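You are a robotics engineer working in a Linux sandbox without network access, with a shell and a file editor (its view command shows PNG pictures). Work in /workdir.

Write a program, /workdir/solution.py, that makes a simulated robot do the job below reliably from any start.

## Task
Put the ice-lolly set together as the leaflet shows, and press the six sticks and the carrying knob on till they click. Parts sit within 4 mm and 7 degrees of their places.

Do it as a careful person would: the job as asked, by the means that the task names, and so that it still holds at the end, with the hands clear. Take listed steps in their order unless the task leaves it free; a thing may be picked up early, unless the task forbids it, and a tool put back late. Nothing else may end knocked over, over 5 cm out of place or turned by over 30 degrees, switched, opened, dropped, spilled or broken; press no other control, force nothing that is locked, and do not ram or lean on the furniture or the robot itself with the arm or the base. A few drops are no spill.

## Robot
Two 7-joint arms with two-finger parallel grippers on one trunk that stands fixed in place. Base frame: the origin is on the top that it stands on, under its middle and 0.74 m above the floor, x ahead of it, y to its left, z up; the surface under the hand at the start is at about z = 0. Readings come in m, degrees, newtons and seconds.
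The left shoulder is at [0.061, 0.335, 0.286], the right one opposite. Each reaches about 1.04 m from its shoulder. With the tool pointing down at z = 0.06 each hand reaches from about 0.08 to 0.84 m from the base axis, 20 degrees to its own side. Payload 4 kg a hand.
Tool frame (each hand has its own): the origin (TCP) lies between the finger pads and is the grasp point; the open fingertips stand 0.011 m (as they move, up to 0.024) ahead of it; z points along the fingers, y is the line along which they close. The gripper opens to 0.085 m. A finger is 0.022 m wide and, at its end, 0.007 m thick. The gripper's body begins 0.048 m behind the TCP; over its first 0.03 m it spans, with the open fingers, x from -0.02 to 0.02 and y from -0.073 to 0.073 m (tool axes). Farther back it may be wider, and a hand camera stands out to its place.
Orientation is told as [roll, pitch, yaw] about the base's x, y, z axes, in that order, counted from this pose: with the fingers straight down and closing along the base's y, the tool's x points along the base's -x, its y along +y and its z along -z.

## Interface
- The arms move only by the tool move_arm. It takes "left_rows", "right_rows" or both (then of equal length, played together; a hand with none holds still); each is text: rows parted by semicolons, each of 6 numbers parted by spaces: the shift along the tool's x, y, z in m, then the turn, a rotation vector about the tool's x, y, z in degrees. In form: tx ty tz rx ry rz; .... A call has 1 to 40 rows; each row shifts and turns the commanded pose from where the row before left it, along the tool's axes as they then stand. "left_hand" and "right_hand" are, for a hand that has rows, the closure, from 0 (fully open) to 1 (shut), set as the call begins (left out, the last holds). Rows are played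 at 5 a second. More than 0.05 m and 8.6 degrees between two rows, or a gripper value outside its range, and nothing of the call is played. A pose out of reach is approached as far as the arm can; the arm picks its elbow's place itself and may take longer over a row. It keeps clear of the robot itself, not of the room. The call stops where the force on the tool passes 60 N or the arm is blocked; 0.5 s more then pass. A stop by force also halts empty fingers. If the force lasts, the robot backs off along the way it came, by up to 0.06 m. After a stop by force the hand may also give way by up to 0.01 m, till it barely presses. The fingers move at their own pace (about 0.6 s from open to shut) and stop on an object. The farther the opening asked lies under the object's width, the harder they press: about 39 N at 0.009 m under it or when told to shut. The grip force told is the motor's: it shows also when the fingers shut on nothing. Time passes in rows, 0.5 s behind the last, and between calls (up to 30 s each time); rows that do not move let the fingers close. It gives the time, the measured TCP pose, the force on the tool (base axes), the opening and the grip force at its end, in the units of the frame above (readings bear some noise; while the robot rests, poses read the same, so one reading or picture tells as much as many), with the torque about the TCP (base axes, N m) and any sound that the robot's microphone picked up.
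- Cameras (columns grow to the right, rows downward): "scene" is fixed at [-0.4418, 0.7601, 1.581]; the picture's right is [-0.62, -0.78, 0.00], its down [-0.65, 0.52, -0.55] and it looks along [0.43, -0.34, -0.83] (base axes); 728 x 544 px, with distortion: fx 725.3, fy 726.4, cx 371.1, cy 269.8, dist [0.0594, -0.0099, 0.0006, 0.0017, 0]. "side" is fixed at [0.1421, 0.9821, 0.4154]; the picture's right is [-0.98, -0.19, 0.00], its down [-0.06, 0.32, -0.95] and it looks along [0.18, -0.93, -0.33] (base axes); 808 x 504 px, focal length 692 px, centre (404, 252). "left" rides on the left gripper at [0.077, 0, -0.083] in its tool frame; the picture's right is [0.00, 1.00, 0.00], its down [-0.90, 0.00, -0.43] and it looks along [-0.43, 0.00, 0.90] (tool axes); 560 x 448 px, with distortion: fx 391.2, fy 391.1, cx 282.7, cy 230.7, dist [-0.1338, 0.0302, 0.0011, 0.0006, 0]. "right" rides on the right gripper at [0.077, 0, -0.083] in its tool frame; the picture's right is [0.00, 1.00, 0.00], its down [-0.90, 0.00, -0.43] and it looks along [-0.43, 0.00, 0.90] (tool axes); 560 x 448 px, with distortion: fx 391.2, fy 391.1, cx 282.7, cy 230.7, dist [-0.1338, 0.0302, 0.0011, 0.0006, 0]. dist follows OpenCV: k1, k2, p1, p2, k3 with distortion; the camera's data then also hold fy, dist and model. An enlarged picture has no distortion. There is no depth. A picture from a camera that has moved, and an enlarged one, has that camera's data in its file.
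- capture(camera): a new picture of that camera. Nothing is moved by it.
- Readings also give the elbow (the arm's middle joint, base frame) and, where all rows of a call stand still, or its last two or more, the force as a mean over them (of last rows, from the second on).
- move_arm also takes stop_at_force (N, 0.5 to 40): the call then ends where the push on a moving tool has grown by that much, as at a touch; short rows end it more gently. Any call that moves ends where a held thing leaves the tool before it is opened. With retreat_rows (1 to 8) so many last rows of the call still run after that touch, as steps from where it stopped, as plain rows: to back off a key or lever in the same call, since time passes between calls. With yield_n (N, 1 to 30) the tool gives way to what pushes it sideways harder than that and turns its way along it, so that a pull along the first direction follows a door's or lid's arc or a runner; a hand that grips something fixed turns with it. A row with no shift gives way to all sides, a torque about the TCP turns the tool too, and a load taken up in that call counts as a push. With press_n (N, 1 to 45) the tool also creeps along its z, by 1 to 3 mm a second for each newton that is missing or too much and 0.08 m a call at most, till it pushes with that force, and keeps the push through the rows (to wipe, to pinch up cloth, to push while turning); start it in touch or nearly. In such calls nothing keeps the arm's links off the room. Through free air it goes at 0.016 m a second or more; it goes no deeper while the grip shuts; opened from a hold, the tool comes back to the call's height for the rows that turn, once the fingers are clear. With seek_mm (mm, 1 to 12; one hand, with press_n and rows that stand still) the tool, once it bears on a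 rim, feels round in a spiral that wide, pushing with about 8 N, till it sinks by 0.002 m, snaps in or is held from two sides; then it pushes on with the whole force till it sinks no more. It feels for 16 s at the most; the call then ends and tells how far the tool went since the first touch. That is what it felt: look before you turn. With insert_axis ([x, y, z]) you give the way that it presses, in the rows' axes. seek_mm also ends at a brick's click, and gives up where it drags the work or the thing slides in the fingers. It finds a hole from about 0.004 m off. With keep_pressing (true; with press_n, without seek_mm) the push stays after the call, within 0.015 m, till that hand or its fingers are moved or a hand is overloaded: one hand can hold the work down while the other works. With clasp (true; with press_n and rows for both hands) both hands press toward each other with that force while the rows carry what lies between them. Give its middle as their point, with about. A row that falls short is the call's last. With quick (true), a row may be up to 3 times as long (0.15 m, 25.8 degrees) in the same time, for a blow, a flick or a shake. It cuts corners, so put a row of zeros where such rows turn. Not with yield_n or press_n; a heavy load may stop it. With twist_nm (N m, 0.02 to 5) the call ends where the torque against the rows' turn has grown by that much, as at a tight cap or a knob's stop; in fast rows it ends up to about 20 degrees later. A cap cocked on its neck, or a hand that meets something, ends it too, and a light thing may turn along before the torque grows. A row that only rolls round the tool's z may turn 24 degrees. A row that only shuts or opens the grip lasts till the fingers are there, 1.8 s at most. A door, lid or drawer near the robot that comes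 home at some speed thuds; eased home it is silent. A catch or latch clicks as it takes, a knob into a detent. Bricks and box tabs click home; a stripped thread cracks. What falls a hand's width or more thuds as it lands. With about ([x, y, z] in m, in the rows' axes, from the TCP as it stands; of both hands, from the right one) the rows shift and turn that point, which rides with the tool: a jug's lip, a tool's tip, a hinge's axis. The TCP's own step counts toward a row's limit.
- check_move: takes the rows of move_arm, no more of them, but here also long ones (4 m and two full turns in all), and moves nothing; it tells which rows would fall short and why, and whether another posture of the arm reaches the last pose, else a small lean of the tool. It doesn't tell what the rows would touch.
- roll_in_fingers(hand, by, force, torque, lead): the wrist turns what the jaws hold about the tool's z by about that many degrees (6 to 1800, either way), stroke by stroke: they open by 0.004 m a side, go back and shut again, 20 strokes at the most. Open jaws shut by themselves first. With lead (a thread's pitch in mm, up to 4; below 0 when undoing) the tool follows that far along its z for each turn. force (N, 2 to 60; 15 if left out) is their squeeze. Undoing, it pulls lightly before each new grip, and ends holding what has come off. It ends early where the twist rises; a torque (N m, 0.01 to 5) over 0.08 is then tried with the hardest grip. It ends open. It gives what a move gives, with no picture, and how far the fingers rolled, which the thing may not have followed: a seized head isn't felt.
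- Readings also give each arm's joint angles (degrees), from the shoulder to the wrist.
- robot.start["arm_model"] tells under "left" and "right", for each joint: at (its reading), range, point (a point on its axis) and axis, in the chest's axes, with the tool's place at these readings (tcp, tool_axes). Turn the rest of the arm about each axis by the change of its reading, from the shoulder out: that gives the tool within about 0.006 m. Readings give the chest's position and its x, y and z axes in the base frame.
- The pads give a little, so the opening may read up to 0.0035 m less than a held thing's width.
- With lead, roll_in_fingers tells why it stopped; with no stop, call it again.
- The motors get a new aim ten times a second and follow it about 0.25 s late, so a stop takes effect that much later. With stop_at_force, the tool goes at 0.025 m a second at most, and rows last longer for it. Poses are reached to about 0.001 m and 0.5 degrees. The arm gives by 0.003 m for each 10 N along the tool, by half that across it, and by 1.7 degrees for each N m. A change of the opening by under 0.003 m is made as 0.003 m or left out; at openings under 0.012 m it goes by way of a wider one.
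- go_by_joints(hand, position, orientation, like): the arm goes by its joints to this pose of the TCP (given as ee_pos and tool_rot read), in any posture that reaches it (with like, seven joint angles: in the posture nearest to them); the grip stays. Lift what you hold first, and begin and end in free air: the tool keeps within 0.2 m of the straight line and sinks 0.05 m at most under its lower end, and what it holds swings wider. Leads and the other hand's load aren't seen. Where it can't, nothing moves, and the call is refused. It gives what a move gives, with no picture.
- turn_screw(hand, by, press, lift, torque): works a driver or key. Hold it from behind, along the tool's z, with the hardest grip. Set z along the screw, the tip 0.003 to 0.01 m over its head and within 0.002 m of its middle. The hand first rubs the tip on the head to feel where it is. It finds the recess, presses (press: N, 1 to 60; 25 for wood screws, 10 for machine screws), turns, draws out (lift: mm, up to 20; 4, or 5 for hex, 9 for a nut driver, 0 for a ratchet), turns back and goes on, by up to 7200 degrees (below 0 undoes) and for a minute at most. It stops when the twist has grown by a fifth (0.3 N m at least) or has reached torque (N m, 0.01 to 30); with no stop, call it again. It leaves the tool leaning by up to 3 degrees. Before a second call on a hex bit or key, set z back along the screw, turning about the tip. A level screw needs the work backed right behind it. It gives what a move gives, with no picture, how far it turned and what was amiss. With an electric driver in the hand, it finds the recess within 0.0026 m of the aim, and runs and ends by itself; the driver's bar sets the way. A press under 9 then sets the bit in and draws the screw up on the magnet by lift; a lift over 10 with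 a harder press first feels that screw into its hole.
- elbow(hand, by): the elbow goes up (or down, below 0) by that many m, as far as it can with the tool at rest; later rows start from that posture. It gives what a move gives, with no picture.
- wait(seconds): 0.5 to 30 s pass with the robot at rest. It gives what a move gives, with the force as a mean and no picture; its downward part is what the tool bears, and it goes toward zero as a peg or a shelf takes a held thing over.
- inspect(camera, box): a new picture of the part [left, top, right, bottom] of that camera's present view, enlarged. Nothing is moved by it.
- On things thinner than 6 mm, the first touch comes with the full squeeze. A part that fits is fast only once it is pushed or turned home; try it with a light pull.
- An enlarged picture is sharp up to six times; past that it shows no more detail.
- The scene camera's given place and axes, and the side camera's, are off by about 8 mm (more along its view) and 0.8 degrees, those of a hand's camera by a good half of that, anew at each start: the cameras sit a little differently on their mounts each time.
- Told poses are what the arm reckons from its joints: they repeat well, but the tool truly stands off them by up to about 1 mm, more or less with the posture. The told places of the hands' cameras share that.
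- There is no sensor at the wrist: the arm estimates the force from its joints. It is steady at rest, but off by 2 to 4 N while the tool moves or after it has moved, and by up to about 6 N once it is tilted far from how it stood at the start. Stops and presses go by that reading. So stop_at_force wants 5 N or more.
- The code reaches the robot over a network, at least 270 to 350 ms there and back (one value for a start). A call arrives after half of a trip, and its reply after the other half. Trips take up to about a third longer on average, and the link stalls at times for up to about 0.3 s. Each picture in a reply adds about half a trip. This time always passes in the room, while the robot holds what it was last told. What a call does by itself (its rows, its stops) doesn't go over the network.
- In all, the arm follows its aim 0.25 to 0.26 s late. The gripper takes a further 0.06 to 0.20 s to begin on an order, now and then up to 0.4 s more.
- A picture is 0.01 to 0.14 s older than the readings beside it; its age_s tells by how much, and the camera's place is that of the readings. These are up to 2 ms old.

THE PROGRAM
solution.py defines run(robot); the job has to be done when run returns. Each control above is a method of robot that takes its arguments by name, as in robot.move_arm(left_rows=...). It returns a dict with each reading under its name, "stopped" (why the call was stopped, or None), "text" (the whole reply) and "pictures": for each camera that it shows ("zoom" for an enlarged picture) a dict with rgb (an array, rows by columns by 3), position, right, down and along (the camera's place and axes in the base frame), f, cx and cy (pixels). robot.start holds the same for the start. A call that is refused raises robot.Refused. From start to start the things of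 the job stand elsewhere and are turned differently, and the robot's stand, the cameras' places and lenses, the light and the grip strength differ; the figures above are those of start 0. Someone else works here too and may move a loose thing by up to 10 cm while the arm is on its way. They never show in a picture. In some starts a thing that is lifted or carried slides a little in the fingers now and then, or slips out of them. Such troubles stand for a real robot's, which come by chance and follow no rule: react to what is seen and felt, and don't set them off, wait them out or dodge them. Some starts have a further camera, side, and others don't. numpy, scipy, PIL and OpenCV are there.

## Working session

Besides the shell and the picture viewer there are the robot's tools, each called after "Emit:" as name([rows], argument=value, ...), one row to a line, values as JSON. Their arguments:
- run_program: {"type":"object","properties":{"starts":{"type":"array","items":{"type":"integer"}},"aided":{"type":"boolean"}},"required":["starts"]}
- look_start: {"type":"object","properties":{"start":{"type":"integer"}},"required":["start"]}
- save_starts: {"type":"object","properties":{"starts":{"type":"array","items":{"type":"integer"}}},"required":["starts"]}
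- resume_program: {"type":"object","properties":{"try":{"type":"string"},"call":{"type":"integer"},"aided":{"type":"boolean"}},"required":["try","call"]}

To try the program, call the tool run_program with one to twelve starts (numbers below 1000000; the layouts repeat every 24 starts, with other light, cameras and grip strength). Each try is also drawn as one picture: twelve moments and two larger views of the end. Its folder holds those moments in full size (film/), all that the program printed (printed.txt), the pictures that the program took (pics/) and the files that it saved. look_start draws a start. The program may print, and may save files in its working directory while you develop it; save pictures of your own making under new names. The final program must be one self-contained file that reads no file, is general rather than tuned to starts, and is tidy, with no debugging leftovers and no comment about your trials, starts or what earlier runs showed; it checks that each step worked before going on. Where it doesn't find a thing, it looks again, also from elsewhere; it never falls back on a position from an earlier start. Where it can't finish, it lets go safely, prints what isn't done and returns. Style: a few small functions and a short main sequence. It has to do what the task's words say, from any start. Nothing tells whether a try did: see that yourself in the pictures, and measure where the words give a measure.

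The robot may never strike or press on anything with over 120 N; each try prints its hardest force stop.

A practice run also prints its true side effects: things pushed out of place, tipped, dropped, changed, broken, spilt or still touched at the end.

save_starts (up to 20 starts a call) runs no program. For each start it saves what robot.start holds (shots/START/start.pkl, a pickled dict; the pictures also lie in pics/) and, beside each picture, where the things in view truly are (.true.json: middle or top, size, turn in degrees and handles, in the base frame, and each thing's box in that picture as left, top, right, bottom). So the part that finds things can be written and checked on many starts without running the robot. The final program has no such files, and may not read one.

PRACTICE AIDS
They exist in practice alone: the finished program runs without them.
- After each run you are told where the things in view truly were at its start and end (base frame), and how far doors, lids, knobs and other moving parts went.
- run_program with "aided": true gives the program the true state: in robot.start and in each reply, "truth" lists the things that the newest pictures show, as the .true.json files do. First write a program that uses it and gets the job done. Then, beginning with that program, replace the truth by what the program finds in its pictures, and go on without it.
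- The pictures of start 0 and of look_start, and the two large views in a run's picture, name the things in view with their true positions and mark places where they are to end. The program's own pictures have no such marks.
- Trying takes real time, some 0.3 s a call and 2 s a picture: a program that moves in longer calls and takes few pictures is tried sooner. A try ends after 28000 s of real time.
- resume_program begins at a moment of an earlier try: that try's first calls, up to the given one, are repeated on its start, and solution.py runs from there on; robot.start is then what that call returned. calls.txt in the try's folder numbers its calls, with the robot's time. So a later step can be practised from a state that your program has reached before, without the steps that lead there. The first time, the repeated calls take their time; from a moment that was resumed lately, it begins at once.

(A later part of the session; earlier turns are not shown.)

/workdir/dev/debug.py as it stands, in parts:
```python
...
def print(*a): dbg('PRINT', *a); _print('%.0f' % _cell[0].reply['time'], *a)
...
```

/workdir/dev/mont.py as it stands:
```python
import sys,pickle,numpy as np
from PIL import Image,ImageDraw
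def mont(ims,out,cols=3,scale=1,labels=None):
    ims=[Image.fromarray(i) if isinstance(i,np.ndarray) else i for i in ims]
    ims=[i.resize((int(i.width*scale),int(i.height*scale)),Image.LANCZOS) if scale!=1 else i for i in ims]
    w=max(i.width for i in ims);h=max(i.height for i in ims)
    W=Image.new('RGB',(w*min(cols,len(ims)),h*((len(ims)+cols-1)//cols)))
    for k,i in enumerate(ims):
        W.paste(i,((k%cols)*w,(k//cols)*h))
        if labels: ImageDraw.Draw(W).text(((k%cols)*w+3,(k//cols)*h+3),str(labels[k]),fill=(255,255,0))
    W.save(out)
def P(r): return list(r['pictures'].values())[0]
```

```bash
cd /workdir; cut -c1-260 runs/009_start2/log.txt | awk 'NR>=20' | head -150
```

```text
 32    66  . move_arm left 8 {'left_hand': 0.0} 355.0 103.2 241.1 w85.1 F -0.6 -1.9 -1.9 q [23, 15, -24, 104, 12, 64, -106] ey294 
 34    70  . move_arm left 14 {'left_hand': 0.0} 383.3 20.1 230.6 w85.1 F -1.0 0.8 1.3 q [16, 34, -47, 86, 24, 76, -20] ey275 
 35    72  . elbow left 1 {'by': 0.1} 383.5 19.8 231.4 w85.1 F -0.9 -0.2 0.4 q [36, 27, -11, 87, 5, 72, -4] ey222 
 37    75  . move_arm left 9 {'left_hand': 0.0} 328.5 50.1 243.2 w85.1 F -0.6 0.1 -0.6 q [16, 13, -28, 107, -3, 56, 59] ey309 
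 39    81  . move_arm left 14 {} 328.3 410.4 270.7 w85.1 F -1.3 -2.0 -0.4 q [-13, -1, 4, 115, 0, 66, 16] ey333 
 39    81 find leaflet 1s ['0.42 495.3 65.0 -0.0 -0.0 -0.0 -0.6']
 39    81 find stick block 4s ['0.44 406.3 -199.1 -0.0 0.0 -0.0 -90.0']
 39    81 find mould block 2s ['0.63 404.2 340.8 0.0 -0.0 0.0 90.0']
 39    81 room 0.0s (np.int64(702), np.int64(-530))
 39    81 find rack 10s ['0.58 225.6 377.6 18.0 0.0 -0.0 96.3']
 39    81 find yellow mould 7s ['0.61 403.9 524.2 -0.2 -0.5 -0.4 -175.8', '0.59 449.6 170.4 0.7 -0.3 -0.6 78.2', '0.49 220.2 148.5 -0.5 0.6 0.1 148.8']
 39    81 find pink mould 6s ['0.65 493.8 358.8 0.7 -0.7 -0.2 148.7', '0.64 372.5 265.2 8.0 0.5 0.6 90.3', '0.60 433.9 339.9 5.8 0.6 -0.2 89.8']
 39    81 find knob 5s ['0.64 311.1 -124.1 30.0 0.5 0.1 -1.1']
 39    81 find green stick 8s ['0.50 610.5 -246.5 13.1 102.0 0.6 56.2', '0.48 376.9 -390.4 13.0 102.3 0.2 93.7', '0.44 213.6 -37.7 10.0 102.9 -0.4 179.8']
 39    81 find white stick 34s ['0.53 249.7 -220.5 13.5 103.7 -0.8 -106.3', '0.53 375.0 -199.4 61.7 -0.3 -0.3 90.1', '0.45 504.4 -361.2 13.2 102.7 -0.4 30.2']
 39    81 plan_picking 0.2s ('rack', '225.6 377.6 18.0 0.0 -0.0 96.3', 'left', 20, '232.6 378.3 53.3 -0.0 -20.0 -173.7')
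 40   113  . move_arm left 5 {'left_hand': 0.30581395348837204} 260.9 381.1 133.3 w59.2 F -0.5 0.4 -1.3 q [-9, 19, 3, 127, 2, 54, 5] ey357 
 41   113 refit rack v41 sup 0.78 d -0.6 0.7 -0.3 -0.1 -0.1 -0.0 at 225.0 376.8 17.7 -0.1 -0.1 96.3
 42   115  . move_arm left 2 {'left_hand': 0.5965116279069768} 244.2 378.5 85.6 w34.4 F 0.1 0.6 -0.5 q [-8, 25, 4, 133, 1, 42, 6] ey361 
 43   117  . move_arm left 1 {'stop_at_force': 10} 232.1 377.5 53.6 w34.4 F -0.6 -0.7 -1.1 q [-10, 30, 4, 137, 0, 33, 7] ey371 
 44   118  . move_arm left 1 {'left_hand': 0.991860465116279} 231.8 377.5 53.6 w20.0 F -0.8 -0.4 -0.6 q [-10, 30, 4, 137, 0, 33, 7] ey372 
 45   120  . move_arm left 4 {} 231.6 377.7 123.2 w20.0 F -1.2 0.2 -3.2 q [-9, 17, 4, 133, 1, 50, 6] ey356 
 46   124  . move_arm left 13 {} 340.6 70.4 149.5 w20.0 F -0.4 -1.3 -2.7 q [27, 33, -10, 98, -7, 66, -32] ey233 
 47   124 refit rack v47 sup 0.73 d 0.5 -0.1 -0.2 0.1 0.0 -0.1 at 333.9 71.1 113.4 -0.1 -0.2 89.7
 47   124 check_hold 0.2s 5.9 -0.9 36.3 19.9 -0.6 90.2
 47   124 refit stand v47 sup 0.27 d 0.5 -0.8 0.0 0.0 -0.0 0.1 at 333.8 70.9 0.0 0.0 0.0 -90.0
 47   124 target 0.1s 0.0 0.0 -0.0 0.0 -0.0 0.0
 48   126  . move_arm left 1 {} 340.9 71.0 150.1 w20.0 F -0.1 -1.6 -3.0 q [27, 32, -10, 98, -7, 66, -33] ey233 
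 49   128  . move_arm left 1 {'stop_at_force': 9} 340.5 70.0 120.8 w20.0 F -0.7 -0.8 -0.5 q [27, 35, -10, 100, -7, 62, -32] ey225 
 50   130  . move_arm left 1 {'left_hand': 0.677906976744186} 340.6 70.1 120.9 w26.6 F -0.4 -0.3 0.0 q [27, 36, -10, 99, -7, 62, -32] ey226 
 51   131  . move_arm left 1 {} 340.5 70.1 151.0 w26.6 F -0.8 -0.8 -2.1 q [26, 32, -10, 98, -8, 66, -32] ey234 
 52   132  . move_arm left 2 {'left_hand': 0.27558139534883724} 350.8 71.0 199.2 w62.2 F -2.4 -1.7 -2.6 q [26, 30, -10, 92, -8, 75, -33] ey245 
 53   132 refit rack v53 sup 0.73 d 0.5 -0.5 0.5 0.1 0.2 0.1 at 333.4 70.4 84.6 0.1 0.2 -89.9
 53   132 plan_picking 0.9s ('yellow mould', '449.6 170.4 0.7 -0.3 -0.6 78.2', 'left', 49, '448.9 169.5 97.9 -0.6 0.3 168.2')
 54   136  . move_arm left 4 {'left_hand': 0.0} 448.7 168.5 181.8 w84.7 F -0.4 -1.1 0.0 q [17, 23, -8, 102, 4, 54, -14] ey287 
 55   136 refit yellow mould v55 sup 0.72 d -1.1 1.4 -1.4 0.5 0.3 -1.1 at 448.0 169.6 -0.8 0.2 -0.3 77.1
 56   138  . move_arm left 2 {'left_hand': 0.2593023255813953} 449.0 168.3 131.8 w62.9 F -0.5 -1.6 -0.3 q [18, 28, -7, 106, 5, 47, -15] ey275 
 57   140  . move_arm left 1 {'stop_at_force': 10} 447.9 169.1 96.5 w62.9 F 0.0 0.0 0.8 q [18, 32, -7, 108, 5, 41, -15] ey269 
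 58   142  . move_arm left 1 {'left_hand': 0.991860465116279} 447.7 169.1 96.5 w48.8 F 0.1 0.1 1.1 q [18, 32, -7, 108, 5, 41, -15] ey269 
 59   144  . move_arm left 4 {} 447.5 169.0 166.5 w48.8 F -0.4 -2.0 -0.4 q [17, 25, -8, 103, 4, 53, -14] ey285 
 60   146  . move_arm left 6 {} 372.5 70.8 201.9 w48.8 F 0.6 -0.4 -1.5 q [33, 20, -8, 103, 3, 57, -42] ey256 
 61   146 refit yellow mould v61 sup 0.68 d 0.4 0.1 0.7 0.2 -0.1 0.5 at 372.8 71.4 105.3 0.3 -0.1 90.0
 61   146 check_hold 0.3s 0.8 -0.9 96.6 -0.0 -0.3 89.7
 61   146 refit rack v61 sup 0.71 d 0.5 0.0 0.2 0.0 0.0 0.1 at 333.8 70.4 84.2 0.0 0.0 -89.9
 61   146 target 0.2s 0.0 0.0 0.0 -0.0 0.0 -0.0
 62   148  . move_arm left 1 {} 373.2 70.4 201.6 w48.8 F -0.2 -0.2 -1.4 q [33, 20, -8, 103, 3, 57, -43] ey256 
 63   152  . move_arm left 2 {'stop_at_force': 9} 373.3 70.6 117.6 w48.8 F -0.1 -1.2 0.7 q [34, 28, -8, 110, 5, 42, -44] ey226 
 64   154  . move_arm left 1 {'left_hand': 0.34302325581395343} 373.1 70.5 117.6 w55.9 F -0.2 -0.9 0.4 q [34, 28, -8, 110, 5, 42, -44] ey226 
 65   155  . move_arm left 1 {} 372.6 69.4 148.0 w55.9 F -1.5 -0.1 -1.1 q [34, 24, -8, 108, 4, 47, -43] ey239 
 66   156  . move_arm left 2 {'left_hand': 0.0} 372.9 70.5 198.3 w85.1 F -1.1 -1.6 -1.9 q [33, 20, -8, 104, 3, 56, -42] ey257 
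 67   156 refit yellow mould v67 sup 0.64 d -0.1 -0.4 -0.6 -0.3 -0.1 -0.0 at 373.4 70.6 19.7 -0.3 -0.1 -89.9
 67   156 plan_picking 0.4s ('yellow mould', '403.9 524.2 -0.2 -0.5 -0.4 -175.8', 'left', 26.9, '404.6 523.5 99.8 -0.5 -0.4 -175.8')
 68   161  . move_arm left 12 {'left_hand': 0.22558139534883712} 405.1 522.9 184.9 w65.9 F -0.3 -0.6 -1.0 q [-25, 20, 5, 106, -1, 54, 26] ey397 
 69   161 refit yellow mould v69 sup 0.53 d -0.5 1.0 -1.0 0.5 0.4 1.1 at 404.5 523.2 -1.1 0.0 0.1 -174.6
 70   163  . move_arm left 2 {'left_hand': 0.5162790697674419} 404.7 523.1 134.2 w41.1 F -0.3 -2.2 0.7 q [-26, 24, 5, 111, -2, 44, 26] ey411 
 71   165  . move_arm left 1 {'stop_at_force': 10} 403.9 523.1 98.2 w41.1 F -1.5 -1.5 1.4 q [-27, 28, 4, 114, -3, 38, 27] ey425 
 72   166  . move_arm left 1 {'left_hand': 0.991860465116279} 403.9 523.1 98.5 w26.6 F -1.5 -1.5 1.7 q [-27, 28, 4, 114, -3, 38, 27] ey425 
 73   168  . move_arm left 4 {} 404.7 523.4 168.9 w26.6 F -0.2 -0.9 -1.0 q [-26, 21, 4, 108, -2, 50, 26] ey402 
 74   172  . move_arm left 15 {} 373.7 137.1 206.3 w26.6 F -1.1 -1.3 -0.3 q [10, 17, -27, 109, 9, 56, 49] ey316 
 75   172 refit yellow mould v75 sup 0.53 d 0.6 -0.6 0.8 -0.3 -0.5 0.1 at 374.8 136.6 107.5 -0.5 -0.1 90.3
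 75   172 check_hold 0.2s -0.5 -0.7 98.8 0.3 -0.7 -0.0
 75   172 refit rack v75 sup 0.61 d -0.3 0.7 0.0 0.0 0.0 -0.0 at 334.5 70.8 84.3 0.0 0.0 -89.9
 75   172 target 0.1s 0.0 -0.0 0.0 -0.0 -0.0 -0.0
 76   174  . move_arm left 1 {} 373.8 138.4 203.6 w26.6 F -0.6 -1.7 0.5 q [9, 17, -27, 109, 9, 56, 50] ey316 
 77   179  . move_arm left 2 {'stop_at_force': 9} 374.6 136.9 120.0 w26.6 F 0.1 -0.3 -0.5 q [13, 26, -24, 116, 14, 41, 44] ey295 
 78   180  . move_arm left 1 {'left_hand': 0.6011627906976744} 374.5 137.2 119.9 w34.0 F -0.1 -0.5 -0.3 q [13, 26, -24, 116, 14, 41, 44] ey295 
 79   181  . move_arm left 1 {} 374.2 137.1 150.5 w34.0 F -0.3 0.1 -2.1 q [11, 22, -26, 114, 12, 46, 47] ey305 
 80   182  . move_arm left 2 {'left_hand': 0.1895348837209302} 374.5 137.8 199.6 w69.2 F -0.8 1.5 -1.8 q [9, 18, -27, 109, 9, 55, 50] ey316 
 81   182 refit yellow mould v81 sup 0.60 d 0.9 0.3 -0.2 0.3 -0.2 -0.4 at 374.7 136.0 20.1 0.3 -0.2 -90.3
 81   182 plan_picking 0.4s ('yellow mould', '220.2 148.5 -0.5 0.6 0.1 148.8', 'right', 26.9, '220.6 149.5 99.4 -0.6 -0.1 -31.2')
 82   187  . move_arm left 12 {} 330.5 410.0 270.9 w69.2 F 0.1 -1.2 -0.7 q [-18, -1, -1, 114, 0, 66, 16] ey334 
 83   192  . move_arm right 19 {'right_hand': 0.22558139534883712} 220.7 150.9 186.6 w66.2 F 0.7 -0.2 -0.5 q [49, 39, -38, 83, 25, 67, 57] ey-138 
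 84   194  . elbow right 1 {'by': 0.1} 220.7 150.7 187.0 w65.9 F 0.2 0.8 0.4 q [61, 34, -16, 84, 10, 64, 69] ey-126 
 85   194 refit yellow mould v85 sup 0.59 d -0.9 -0.1 0.1 -0.8 -0.4 -0.3 at 221.0 148.1 -0.4 -0.1 -0.3 148.4
 86   196  . move_arm right 2 {'right_hand': 0.5162790697674419} 222.2 148.1 134.1 w41.1 F 0.9 1.0 1.0 q [61, 38, -16, 89, 12, 55, 68] ey-110 
 87   198  . move_arm right 1 {'stop_at_force': 10} 221.0 147.4 99.6 w41.1 F 1.1 1.1 0.9 q [61, 40, -16, 91, 13, 50, 67] ey-96 
 88   199  . move_arm right 1 {'right_hand': 0.991860465116279} 220.7 147.4 99.4 w26.6 F 1.1 1.1 1.0 q [61, 40, -16, 91, 13, 50, 67] ey-96 
 89   201  . move_arm right 4 {} 221.2 147.3 170.1 w26.6 F 1.5 1.3 1.5 q [61, 34, -16, 87, 10, 60, 69] ey-125 
 90   204  . move_arm right 12 {} 373.6 4.4 204.9 w26.6 F -1.1 0.9 0.5 q [46, 26, -1, 93, 1, 61, 43] ey-203 
 91   204 refit yellow mould v91 sup 0.48 d 0.4 -0.5 -0.6 -0.4 0.2 0.2 at 375.1 4.4 104.5 -0.7 0.2 90.3
 91   204 check_hold 0.2s -0.2 1.2 100.4 0.5 0.3 180.0
 91   204 refit rack v91 sup 0.62 d 1.1 0.7 -0.0 0.0 0.0 -0.1 at 335.2 69.6 84.2 0.0 0.0 -89.9
 91   204 target 0.1s -0.0 0.0 0.0 0.0 0.0 0.0
 92   206  . move_arm right 1 {} 375.0 3.9 205.6 w26.6 F 0.2 0.9 -1.2 q [45, 26, -1, 92, 0, 62, 44] ey-203 
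 93   210  . move_arm right 2 {'stop_at_force': 9} 375.0 3.9 121.5 w26.6 F -0.6 1.1 -1.4 q [45, 32, -2, 99, 0, 48, 44] ey-175 
 94   212  . move_arm right 1 {'right_hand': 0.6011627906976744} 375.1 4.0 121.3 w34.0 F -0.6 1.2 -1.1 q [45, 32, -2, 100, 0, 48, 44] ey-175 
 95   213  . move_arm right 2 {} 374.7 3.7 151.2 w34.0 F 0.7 -0.1 -1.1 q [44, 30, -2, 98, 0, 53, 44] ey-188 
 96   215  . move_arm right 2 {'right_hand': 0.1895348837209302} 375.6 3.4 202.3 w69.2 F -0.1 0.5 0.0 q [44, 26, -3, 93, 0, 61, 44] ey-206 
 97   215 refit yellow mould v97 sup 0.59 d -1.3 0.5 -0.3 0.2 0.4 0.3 at 375.8 4.9 19.9 0.2 0.4 -89.6
 97   215 plan_picking 0.7s ('pink mould', '372.5 265.2 8.0 0.5 0.6 90.3', 'left', 49, '373.4 266.1 105.3 0.6 -0.5 -179.7')
 98   220  . move_arm right 13 {} 328.0 -409.2 269.5 w69.2 F 1.7 1.8 0.2 q [10, -2, 26, 116, 1, 66, 15] ey-338 
 99   222  . move_arm left 5 {'left_hand': 0.0} 373.0 266.3 189.4 w85.1 F -0.6 -0.8 -2.2 q [0, 12, -12, 118, 2, 51, -14] ey335 
100   222 refit pink mould v100 sup 0.49 d 1.3 -0.4 -0.8 -0.7 -1.2 -0.8 at 373.0 266.5 7.2 -0.2 -0.6 89.5
101   224  . move_arm left 2 {'left_hand': 0.2593023255813953} 373.0 265.9 139.3 w63.3 F -0.6 -1.1 0.1 q [3, 17, -11, 123, 6, 40, -18] ey330 
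102   226  . move_arm left 1 {'stop_at_force': 10} 372.7 265.2 104.6 w63.3 F -0.8 -1.0 1.1 q [4, 21, -10, 126, 8, 33, -20] ey324 
103   228  . move_arm left 1 {'left_hand': 0.991860465116279} 372.6 265.2 104.8 w48.8 F -1.0 -0.9 1.1 q [4, 21, -10, 126, 8, 32, -20] ey324 
104   229  . move_arm left 4 {} 372.6 264.7 175.1 w48.8 F -1.5 -0.5 -1.2 q [2, 12, -12, 120, 4, 47, -16] ey332 
105   232  . move_arm left 9 {} 294.6 69.5 202.5 w48.8 F 0.3 1.0 0.2 q [28, 15, -24, 112, 7, 54, -56] ey286 
106   232 refit pink mould v106 sup 0.69 d 0.7 1.2 0.4 0.9 0.0 0.3 at 293.2 70.3 105.3 1.0 0.1 90.1
106   232 check_hold 0.3s -1.5 -1.0 97.2 -1.1 -0.0 89.8
106   232 refit rack v106 sup 0.74 d -1.4 -1.3 0.2 0.0 0.0 0.0 at 333.9 71.0 84.4 0.0 0.0 -89.9
106   232 target 0.2s -0.0 0.0 0.0 -0.0 0.0 -0.0
107   234  . move_arm left 1 {} 294.6 69.8 202.4 w48.8 F 0.4 1.4 -0.1 q [29, 14, -24, 113, 8, 54, -57] ey286 
108   238  . move_arm left 2 {'stop_at_force': 9} 293.2 70.3 118.2 w48.8 F -0.4 0.0 0.0 q [32, 23, -22, 120, 15, 38, -64] ey248 
109   240  . move_arm left 1 {'left_hand': 0.34302325581395343} 293.3 70.5 118.1 w55.9 F -0.6 0.2 0.2 q [32, 23, -22, 120, 15, 38, -64] ey248 
110   241  . move_arm left 1 {} 292.7 70.4 148.8 w55.9 F -1.2 -0.3 -0.7 q [30, 20, -23, 118, 12, 44, -61] ey265 
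111   242  . move_arm left 2 {'left_hand': 0.0} 292.3 70.8 198.4 w85.1 F -0.5 -0.5 -1.5 q [28, 14, -25, 114, 9, 53, -58] ey287 
112   242 refit pink mould v112 sup 0.65 d -0.1 0.0 -0.4 0.3 -0.1 0.4 at 294.0 71.0 20.0 0.3 -0.1 -89.4
112   242 plan_picking 0.4s ('pink mould', '493.8 358.8 0.7 -0.7 -0.2 148.7', 'left', 26.9, '493.5 357.6 100.6 -0.7 -0.2 148.7')
113   246  . move_arm left 10 {'left_hand': 0.22558139534883712} 492.3 357.1 185.3 w65.9 F 0.4 -1.0 0.5 q [-19, 26, -22, 99, 12, 57, 23] ey395 
114   246 refit pink mould v114 sup 0.53 d -1.0 0.4 -0.6 0.4 0.6 -0.1 at 494.5 358.0 0.1 -0.4 0.3 148.6
115   248  . move_arm left 2 {'left_hand': 0.5162790697674419} 493.9 356.7 135.4 w41.1 F -0.8 -1.3 -0.8 q [-18, 30, -21, 103, 14, 48, 22] ey400 
116   250  . move_arm left 1 {'stop_at_force': 10} 493.6 358.3 100.2 w41.1 F -0.2 -0.5 0.5 q [-17, 34, -19, 106, 16, 43, 20] ey403 
117   252  . move_arm left 1 {'left_hand': 0.991860465116279} 493.9 358.3 100.5 w26.6 F -0.1 -1.1 -0.1 q [-18, 34, -20, 106, 16, 43, 21] ey405 
118   254  . move_arm left 4 {} 493.6 358.2 170.8 w26.6 F 0.0 -1.7 -1.1 q [-20, 27, -22, 101, 12, 54, 24] ey399 
119   257  . move_arm left 12 {} 293.9 136.1 204.1 w26.6 F -1.3 -1.8 1.6 q [-1, 12, -46, 119, 10, 54, 39] ey338 
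120   257 refit pink mould v120 sup 0.62 d 0.7 -0.1 0.0 0.4 -0.7 0.1 at 293.3 137.2 103.8 0.5 -1.0 90.4
120   257 check_hold 0.2s -1.1 0.2 100.3 -0.3 -1.0 -0.2
120   257 refit rack v120 sup 0.44 d -0.1 0.5 0.1 0.0 0.0 -0.1 at 334.4 71.1 84.5 0.0 0.0 -89.9
120   257 target 0.1s 0.0 -0.0 -0.0 -0.0 0.0 -0.0
121   259  . move_arm left 1 {} 295.1 137.6 205.9 w26.6 F -1.1 -2.0 0.9 q [-2, 11, -47, 119, 9, 53, 41] ey340 
122   263  . move_arm left 2 {'stop_at_force': 9} 293.6 137.6 121.2 w26.6 F -1.3 -0.3 0.8 q [8, 21, -39, 128, 22, 36, 28] ey317 
123   265  . move_arm left 1 {'left_hand': 0.6011627906976744} 293.8 137.8 121.4 w34.0 F -1.3 -0.2 0.9 q [8, 21, -39, 128, 22, 36, 28] ey317 
124   266  . move_arm left 1 {} 293.9 137.9 151.1 w34.0 F -1.6 -2.0 -1.3 q [4, 17, -43, 125, 17, 42, 33] ey329 
125   267  . move_arm left 2 {'left_hand': 0.1895348837209302} 293.7 138.3 201.8 w69.2 F -1.3 0.4 -2.6 q [-2, 11, -46, 120, 9, 52, 41] ey340 
126   267 refit pink mould v126 sup 0.56 d 0.5 -0.4 0.1 0.1 -0.4 -0.2 at 293.9 136.5 20.5 0.1 -0.4 -90.1
126   267 plan_picking 0.2s ('pink mould', '433.9 339.9 5.8 0.6 -0.2 89.8', 'left', 26.9, '434.9 339.6 105.8 -0.6 0.2 -90.2')
127   274  . move_arm left 23 {'left_hand': 0.22558139534883712} 436.2 339.3 190.1 w65.9 F -1.1 -1.3 0.1 q [-2, 18, -1, 109, 1, 54, -89] ey340 
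128   274 refit pink mould v128 sup 0.48 d -1.1 0.7 0.3 0.3 0.4 0.5 at 433.2 338.9 6.1 0.9 0.2 90.3
129   276  . move_arm left 2 {'left_hand': 0.5162790697674419} 434.5 338.9 140.5 w41.1 F 0.0 -1.8 1.7 q [-2, 22, 0, 113, 0, 45, -88] ey341 
130   278  . move_arm left 1 {'stop_at_force': 10} 435.3 339.2 106.6 w41.1 F 0.0 -2.5 -0.5 q [-2, 26, 0, 115, 0, 39, -88] ey341 
131   279  . move_arm left 1 {'left_hand': 0.991860465116279} 435.2 339.2 106.4 w27.4 F -0.1 -2.7 -0.5 q [-2, 26, 0, 116, 0, 39, -88] ey341 
132   281  . move_arm left 4 {} 435.5 339.0 177.1 w27.4 F -1.0 -0.8 -1.5 q [-1, 19, 0, 110, 0, 52, -88] ey339 
133   287  . move_arm left 26 {} 293.4 5.0 204.6 w27.4 F -1.0 -1.2 -0.4 q [22, 26, -46, 103, 21, 61, 14] ey271 
134   289  . elbow left 1 {'by': 0.1} 293.7 5.0 204.6 w27.4 F -0.8 -0.4 -0.2 q [40, 20, -18, 103, 8, 58, 28] ey241 
135   289 refit pink mould v135 sup 0.60 d -0.0 -1.6 2.0 -1.0 0.0 -0.3 at 292.6 5.2 106.3 -0.9 0.1 -90.2
135   289 check_hold 0.2s 0.2 1.6 98.3 1.2 -0.1 -179.4
135   289 refit rack v135 sup 0.59 d 0.0 0.0 0.1 0.0 0.0 0.1 at 334.5 71.0 84.5 0.0 0.0 -89.8
135   289 target 0.1s 0.0 0.0 0.0 -0.0 0.0 -0.0
136   291  . move_arm left 1 {} 294.1 5.3 204.1 w27.4 F -0.8 -1.2 0.2 q [41, 20, -18, 104, 8, 57, 26] ey241 
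137   296  . move_arm left 2 {'stop_at_force': 9} 294.7 4.2 119.6 w26.6 F -2.3 0.0 0.9 q [43, 28, -16, 111, 12, 42, 23] ey202 
138   297  . move_arm left 1 {'left_hand': 0.6011627906976744} 294.6 4.3 119.5 w34.0 F -2.3 0.0 1.2 q [43, 28, -16, 111, 12, 42, 23] ey202 
139   298  . move_arm left 2 {} 295.0 4.2 149.9 w34.4 F -0.1 -0.4 -0.9 q [42, 25, -17, 109, 11, 47, 24] ey219 
140   300  . move_arm left 2 {'left_hand': 0.18488372093023245} 294.2 4.5 199.4 w69.2 F -1.7 -0.4 -1.2 q [40, 20, -19, 105, 9, 56, 26] ey242 
141   300 refit pink mould v141 sup 0.58 d 1.1 0.6 0.2 0.2 -0.4 -0.3 at 295.2 3.9 20.7 0.2 -0.4 -90.1
141   300 plan_picking 0.1s ('green stick', '610.5 -246.5 13.1 102.0 0.6 56.2', 'right', 48.5, '612.2 -247.5 25.1 -0.6 -0.0 -33.8')
142   304  . move_arm left 12 {} 328.3 410.1 270.6 w69.2 F -1.5 -2.8 -1.1 q [-3, -2, 14, 115, 0, 66, 16] ey335 
143   309  . move_arm right 20 {'right_hand': 0.0} 611.5 -246.0 109.2 w85.1 F 0.3 0.1 -0.9 q [7, 44, -2, 78, 2, 58, 136] ey-298 
144   309 refit green stick v144 sup 0.64 d 0.2 -0.1 0.3 1.0 0.1 -0.1 at 610.8 -246.5 13.0 103.0 0.7 56.3
145   311  . move_arm right 2 {'right_hand': 0.2651162790697674} 613.3 -247.2 60.5 w63.3 F 0.5 1.6 -0.3 q [8, 49, -1, 79, 1, 53, 137] ey-294 
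```

View /workdir/runs/009_start2/film.png

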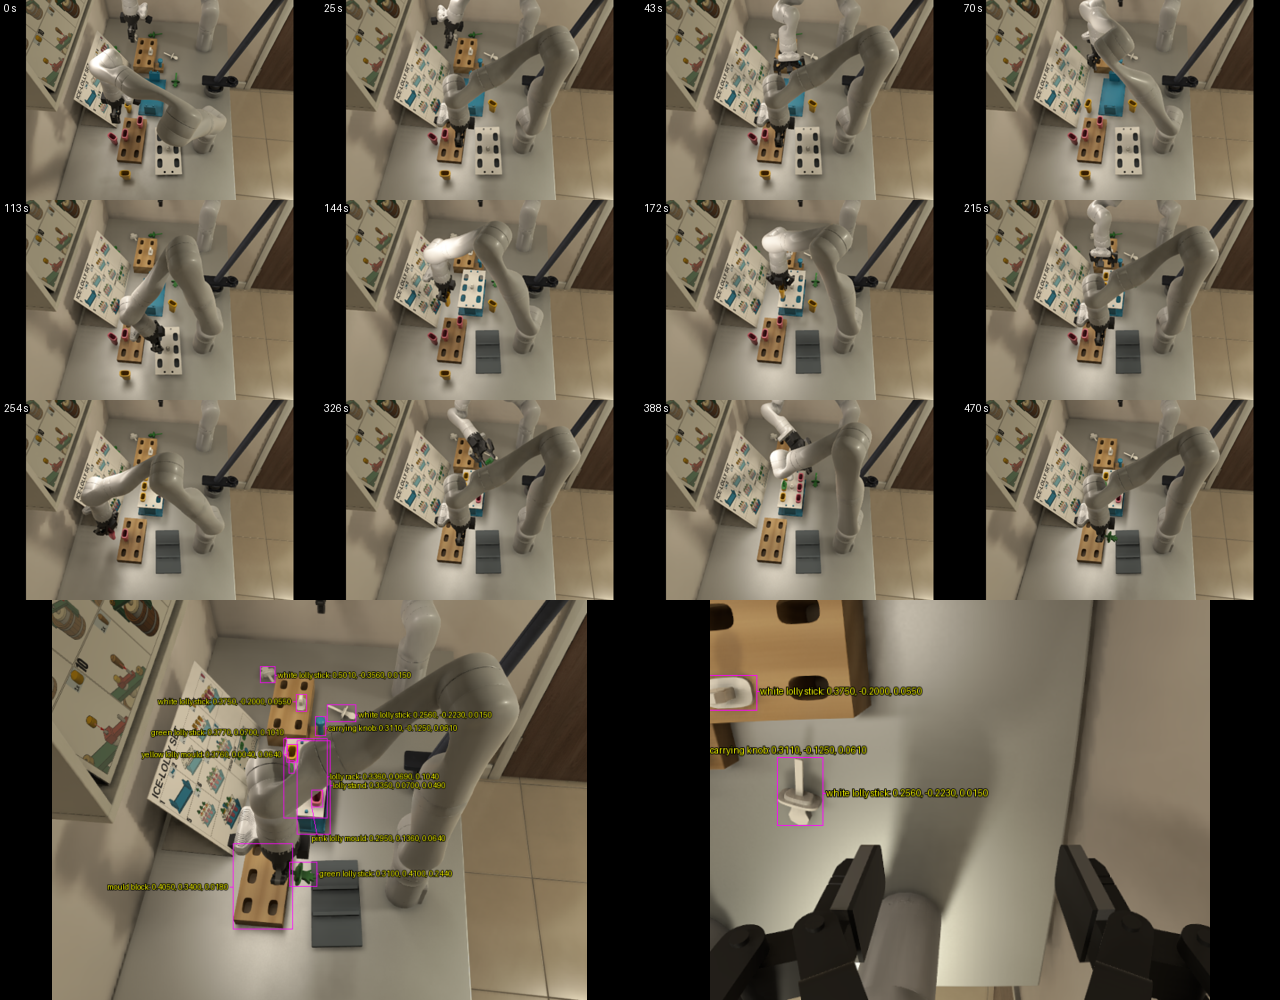

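```bash
cd /workdir; cut -c1-300 runs/009_start2/log.txt | awk 'NR>=170' | sed 's/ q \[[^]]*\] ey[-0-9]*//; s/move_arm //; s/_hand.: \(0\.[0-9][0-9]\)[0-9]*/\1/' | head -112
```

```text
146   313  . right 1 {'stop_at_force': 10} 612.9 -248.3 24.7 w63.3 F 0.1 0.6 -0.6 
147   315  . right 1 {'right0.99} 612.8 -248.2 24.4 w48.8 F 1.0 -0.2 -0.7 
148   317  . right 4 {} 611.9 -248.3 94.9 w48.8 F -0.7 0.1 -0.2 
148   317 plan_handover 0.1s ('258.1 -17.6 228.8 71.7 -50.7 51.4', 9.4)
149   326  . right 36 {} 258.2 -17.0 227.4 w48.8 F 0.9 3.3 0.2 
150   326 refit green stick v150 sup 0.54 d -0.7 1.1 -0.1 0.3 0.2 0.5 at 251.2 -10.0 223.4 26.2 -37.1 -150.7
150   326 check_hold 0.2s 2.3 -0.2 10.4 -102.1 -0.6 -90.4
151   330  . left 9 {'left0.42} 281.7 66.5 308.2 w48.5 F -1.3 1.0 -2.0 
152   330 refit green stick v152 sup 0.35 d -0.3 -1.6 -1.1 -0.0 -0.2 0.0 at 250.1 -9.9 221.9 26.4 -37.1 -150.8
153   332  . left 2 {'left0.71} 267.3 34.0 269.7 w24.4 F -1.7 -1.1 -2.0 
154   334  . left 1 {'stop_at_force': 10} 258.7 11.3 244.8 w24.4 F -1.7 0.2 -2.4 
155   335  . left 1 {'left0.99} 258.7 11.5 245.6 w10.0 F -0.6 -1.0 -1.7 
156   337  . right 1 {'right0.21} 257.9 -17.3 227.5 w67.0 F 2.4 2.4 0.1 
157   338  . right 3 {} 299.7 -72.7 241.7 w67.0 F 1.8 3.4 1.5 
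158   343  . right 16 {} 329.6 -409.2 270.3 w67.0 F 0.3 1.0 0.4 
159   348  . left 21 {} 373.9 70.7 205.1 w10.0 F 0.2 0.5 -0.4 
160   348 refit green stick v160 sup 0.41 d 0.5 0.2 0.3 0.2 0.3 0.2 at 373.9 71.1 172.4 0.3 0.4 90.5
160   348 check_hold 0.2s -0.5 0.0 32.7 -0.3 0.3 -0.1
160   348 refit rack v160 sup 0.37 d 0.4 -0.2 0.0 0.0 -0.0 0.0 at 334.3 70.6 84.6 0.0 0.0 -89.8
160   348 target 0.1s -0.3 0.5 0.0 -0.0 -0.0 0.0
161   350  . left 1 {} 375.2 70.5 206.3 w10.0 F -0.4 1.2 -0.2 
162   354  . left 2 {'stop_at_force': 9} 375.5 69.7 142.0 w10.0 F -1.2 -1.2 6.2 
163   357  . left 12 {'press_n': 32, 'insert_axis': [0.001745328365898309, 0.0034906460986589448, 0.9999923845803574]} 376.0 69.4 139.2 w10.0 F -3.4 3.3 32.4 heard: snap
164   359  . left 1 {'left0.79} 375.7 69.7 139.5 w17.8 F -0.4 -0.8 0.3 
165   360  . left 1 {} 374.5 69.8 155.1 w17.8 F -1.2 -1.1 -1.7 
166   361  . left 2 {'left0.37} 374.7 69.7 204.7 w52.9 F 0.0 -0.2 -0.6 
167   361 refit green stick v167 sup 0.47 d 0.5 1.7 0.6 0.3 0.1 0.0 at 376.0 70.3 107.1 0.3 0.1 -89.8
167   361 plan_picking 0.1s ('green stick', '376.9 -390.4 13.0 102.3 0.2 93.7', 'right', 48.5, '382.1 -390.1 26.5 0.2 -13.3 -176.3')
168   366  . left 12 {} 328.2 409.7 271.0 w52.9 F -0.1 -1.8 -0.2 
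169   368  . right 6 {'right_hand': 0.0} 401.6 -388.4 109.0 w85.1 F 0.9 1.3 0.7 
170   368 refit green stick v170 sup 0.54 d -0.3 -0.7 -0.9 0.1 0.1 0.4 at 375.8 -390.8 12.5 102.3 -0.2 93.7
171   370  . right 2 {'right0.26} 389.1 -390.8 60.6 w62.5 F 0.1 1.8 0.1 
172   372  . right 1 {'stop_at_force': 10} 380.7 -390.5 26.6 w62.5 F 0.2 1.6 0.8 
173   374  . right 1 {'right0.99} 380.9 -390.5 26.5 w48.8 F 0.0 1.5 0.8 
174   376  . right 4 {} 381.1 -389.7 96.7 w48.8 F -0.6 2.6 -0.4 
174   376 plan_handover 0.1s ('260.3 -18.6 231.6 -58.9 45.7 -111.2', 9.4)
175   380  . right 16 {} 260.3 -18.0 231.3 w48.8 F 1.0 4.1 -0.4 
176   382  . elbow right 1 {'by': 0.1} 260.1 -18.2 231.2 w48.8 F 0.6 3.3 1.7 
177   382 refit green stick v177 sup 0.63 d -0.9 1.2 -0.4 0.2 0.2 1.1 at 251.2 -10.4 224.1 25.5 -37.0 -150.0
177   382 check_hold 0.2s -2.2 1.0 13.6 -89.4 -1.0 89.9
178   386  . left 9 {'left0.42} 281.0 65.8 308.3 w48.8 F -1.4 1.9 -2.8 
179   386 refit green stick v179 sup 0.39 d 0.5 -1.2 -0.7 0.8 -0.0 0.4 at 249.9 -10.3 223.2 26.1 -37.2 -149.6
180   388  . left 2 {'left0.71} 267.0 33.3 271.2 w23.7 F -1.1 1.1 -2.4 
181   390  . left 1 {'stop_at_force': 10} 257.3 10.7 247.1 w23.7 F -0.5 0.2 -2.4 
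182   392  . left 1 {'left0.99} 258.2 10.8 246.5 w10.0 F 0.1 -1.5 -1.7 
183   393  . right 1 {'right0.21} 260.9 -18.5 230.9 w67.3 F 1.5 4.0 0.4 
184   395  . right 3 {} 306.9 -64.2 256.5 w67.3 F 1.9 4.0 -0.2 
185   399  . right 16 {} 329.9 -410.4 268.4 w67.3 F 1.0 0.2 0.4 
186   404  . left 19 {} 374.4 135.9 205.7 w10.0 F 0.4 -0.8 -0.8 
187   404 refit green stick v187 sup 0.40 d -0.4 0.3 3.4 0.1 -0.5 0.1 at 374.4 135.5 176.7 0.0 -0.2 90.3
187   404 check_hold 0.2s 0.3 0.1 29.0 -0.3 -0.3 0.2
187   404 refit rack v187 sup 0.51 d 0.1 0.6 0.0 0.0 0.0 -0.2 at 334.9 70.5 84.6 0.0 0.0 -90.0
187   404 target 0.2s 0.2 -0.3 -0.0 0.0 0.0 -0.0
188   406  . left 1 {} 374.3 136.8 201.3 w10.0 F 1.0 -1.0 -0.7 
189   406 refit green stick v189 sup 0.43 d 1.4 0.1 -2.7 0.2 -0.3 0.2 at 374.3 137.9 169.6 0.2 -0.6 90.1
189   406 check_hold 0.2s -1.1 0.2 31.7 -0.5 -0.6 -0.1
189   406 refit rack v189 sup 0.50 d -0.1 -0.2 -0.0 0.0 0.0 0.0 at 334.7 70.6 84.6 0.0 0.0 -90.0
189   406 target 0.2s 0.2 -0.3 -0.0 0.0 0.0 -0.0
190   408  . left 1 {} 374.6 135.0 204.6 w10.0 F 0.1 0.2 -1.4 
191   408 refit green stick v191 sup 0.39 d -0.3 0.2 -0.3 0.2 2.0 -0.0 at 374.7 135.3 172.6 -0.2 2.2 90.1
191   408 check_hold 0.2s -0.8 0.5 32.0 -0.7 1.3 -0.1
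191   408 refit rack v191 sup 0.53 d 0.2 0.2 0.0 0.0 0.0 0.0 at 334.9 70.4 84.6 0.0 0.0 -89.9
191   408 target 0.2s 0.2 -0.3 -0.0 0.0 0.0 0.0
192   410  . left 1 {} 374.6 135.2 204.6 w10.0 F 0.7 0.2 -2.1 
193   414  . left 2 {'stop_at_force': 9} 374.3 133.7 141.6 w10.0 F 0.8 0.1 5.2 
194   417  . left 12 {'press_n': 32, 'insert_axis': [0.02268733357278136, 0.012213856293127587, 0.999667998192304]} 375.5 133.8 138.4 w10.0 F -3.5 4.6 31.6 heard: snap
195   419  . left 1 {'left0.79} 375.4 133.7 138.7 w17.8 F 0.7 0.4 0.1 
196   420  . left 1 {} 373.9 133.8 154.4 w17.8 F -0.5 0.0 -1.3 
197   422  . left 2 {'left0.37} 374.0 133.6 204.1 w52.9 F -0.3 -1.7 -1.6 
198   422 refit green stick v198 sup 0.48 d 0.8 1.2 -0.3 0.3 0.6 0.2 at 376.1 135.6 106.3 0.3 0.6 -89.8
198   422 plan_picking 0.2s ('green stick', '213.6 -37.7 10.0 102.9 -0.4 179.8', 'left', 9, '213.6 -72.6 34.3 0.4 -12.1 89.7')
199   426  . left 10 {'left0.43} 213.1 -90.2 117.2 w48.8 F 0.4 -0.7 1.7 
200   426 refit green stick v200 sup 0.47 d -1.0 1.9 1.9 -0.1 -0.8 0.3 at 214.6 -35.5 11.4 102.8 -0.6 178.9
201   428  . left 2 {'left0.72} 214.9 -78.3 70.8 w23.7 F 0.8 -2.5 -1.2 
202   430  . left 1 {'stop_at_force': 10} 213.9 -70.4 35.0 w23.7 F -0.8 -2.0 0.0 
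203   431  . left 1 {'left0.99} 214.0 -70.6 35.4 w8.9 F -1.2 -2.3 -0.1 
204   433  . left 4 {} 213.8 -70.4 105.7 w8.9 F 0.4 -2.2 -1.4 
204   433 plan_handover 0.1s ('258.0 25.7 203.3 -60.4 -68.5 -54.8', 9.4)
205   441  . left 32 {} 257.7 26.5 203.4 w8.9 F -2.9 1.1 -3.5 
206   441 refit green stick v206 sup 0.00 NONE at 249.7 -9.2 225.0 36.2 18.7 -23.9
206   441 PRINT the green stick cannot be made out in the left hand
207   443  . wait right 1 {'seconds': 0.5} 330.2 -409.8 268.6 w67.3 F 0.3 0.6 0.6 
208   445  . left 1 {} 276.0 61.0 210.3 w8.9 F -4.1 0.6 -3.4 
208   445 plan_handover 0.1s ('258.0 25.7 203.3 -60.4 -68.5 -54.8', 9.4)
209   446  . left 2 {} 257.7 25.7 203.4 w8.9 F -1.6 1.7 -3.3 
210   446 refit green stick v210 sup 0.00 NONE at 249.7 -9.9 225.2 35.9 18.7 -23.9
210   446 PRINT the green stick cannot be made out in the left hand
211   448  . wait right 1 {'seconds': 0.5} 330.1 -409.8 268.6 w67.3 F 0.4 0.3 0.6 
212   449  . left 1 {} 275.9 60.8 211.1 w8.9 F -2.3 0.5 -4.8 
212   449 plan_handover 0.1s ('258.0 25.7 203.3 -60.4 -68.5 -54.8', 9.4)
213   451  . left 2 {} 257.5 25.9 203.1 w8.9 F -2.8 1.7 -2.2 
214   451 refit green stick v214 sup 0.00 NONE at 249.5 -9.7 224.9 35.9 18.7 -23.9
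214   451 PRINT the green stick cannot be made out in the left hand
215   453  . wait right 1 {'seconds': 0.5} 330.2 -409.7 268.6 w67.3 F 0.6 -0.1 0.8 
216   454  . left 1 {} 275.7 60.9 209.9 w8.9 F -1.7 -0.1 -3.2 
216   454 plan_handover 0.1s ('258.0 25.7 203.3 -60.4 -68.5 -54.8', 9.4)
217   455  . left 2 {} 257.2 25.7 203.6 w8.9 F -2.1 0.7 -3.6 
218   455 refit green stick v218 sup 0.00 NONE at 249.2 -9.9 225.4 35.9 18.7 -23.9
218   455 PRINT the green stick cannot be made out in the left hand
219   457  . wait right 1 {'seconds': 0.5} 330.4 -409.4 268.6 w67.3 F 0.6 -0.1 0.8 
220   458  . left 1 {} 275.9 60.8 210.8 w8.9 F -4.6 -0.6 -4.0 
220   458 plan_handover 0.2s ('258.0 25.7 203.3 -60.4 -68.5 -54.8', 9.4)
221   460  . left 2 {} 257.4 26.1 203.2 w8.9 F -3.3 0.6 -2.6 
222   460 refit green stick v222 sup 0.00 NONE at 249.4 -9.7 224.8 36.2 18.9 -23.8
222   460 PRINT the green stick cannot be made out in the left hand
223   462  . wait right 1 {'seconds': 0.5} 330.4 -409.4 268.6 w67.3 F 0.1 0.0 0.6 
224   463  . left 1 {} 275.5 60.5 210.5 w8.9 F -2.8 -0.9 -4.1 
224   463 plan_handover 0.1s ('258.0 25.7 203.3 -60.4 -68.5 -54.8', 9.4)
225   464  . left 2 {} 257.7 26.4 203.1 w8.9 F -2.1 0.5 -3.3 
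226   464 refit green stick v226 sup 0.00 NONE at 249.9 -9.3 224.8 36.0 19.0 -23.8
226   464 PRINT the green stick cannot be made out in the left hand
227   469  . left 16 {} 330.5 409.9 269.3 w8.9 F -1.5 -1.4 0.7 
```

```bash
cd /workdir; sed -n '160,168p' runs/009_start2/calls.txt | cut -c1-420; ls runs/009_start2 | head -20 | tr '\n' ' '; python3 - <<'E'
import sys; sys.path.insert(0,'dev')
from mont import mont
import cv2
fs=['009_start2/o206_green_stick','009_start2/o160_green_stick','009_start2/o187_green_stick','009_start2/o152_green_stick','009_start2/o047_stand','009_start0/o047_stand']
import glob
print(glob.glob('runs/009_start0/o*'))
ims=[cv2.imread('runs/%s.jpg'%f) for f in fs]
ims=[i[...,::-1] for i in ims if i is not None]
mont(ims,'v/a.png',3)
E
```

```text
160 348.3 s capture
161 349.9 s move_arm
162 353.5 s move_arm
163 356.8 s move_arm
164 359.0 s move_arm
165 360.1 s move_arm
166 361.3 s move_arm
167 361.7 s capture
168 365.6 s move_arm
calls.txt film film.png log.txt o041_rack.jpg o047_rack.jpg o047_stand.jpg o053_rack.jpg o055_yellow_mould.jpg o061_rack.jpg o061_yellow_mould.jpg o067_yellow_mould.jpg o069_yellow_mould.jpg o075_rack.jpg o075_yellow_mould.jpg o081_yellow_mould.jpg o085_yellow_mould.jpg o091_rack.jpg o091_yellow_mould.jpg o097_yellow_mould.jpg ['runs/009_start0/o039_rack.jpg', 'runs/009_start0/o061_rack.jpg', 'runs/009_start0/o061_stand.jpg', 'runs/009_start0/o045_rack.jpg', 'runs/009_start0/o065_rack.jpg', 'runs/009_start0/o049_stand.jpg', 'runs/009_start0/o049_rack.jpg', 'runs/009_start0/o045_stand.jpg', 'runs/009_start0/o057_rack.jpg', 'runs/009_start0/o053_stand.jpg', 'runs/009_start0/o053_rack.jpg', 'runs/009_start0/o057_stand.jpg', 'runs/009_start0/o065_stand.jpg'][ WARN:0@0.025] global loadsave.cpp:275 findDecoder imread_('runs/009_start0/o047_stand.jpg'):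 can't open/read file: check file path/integrity
```

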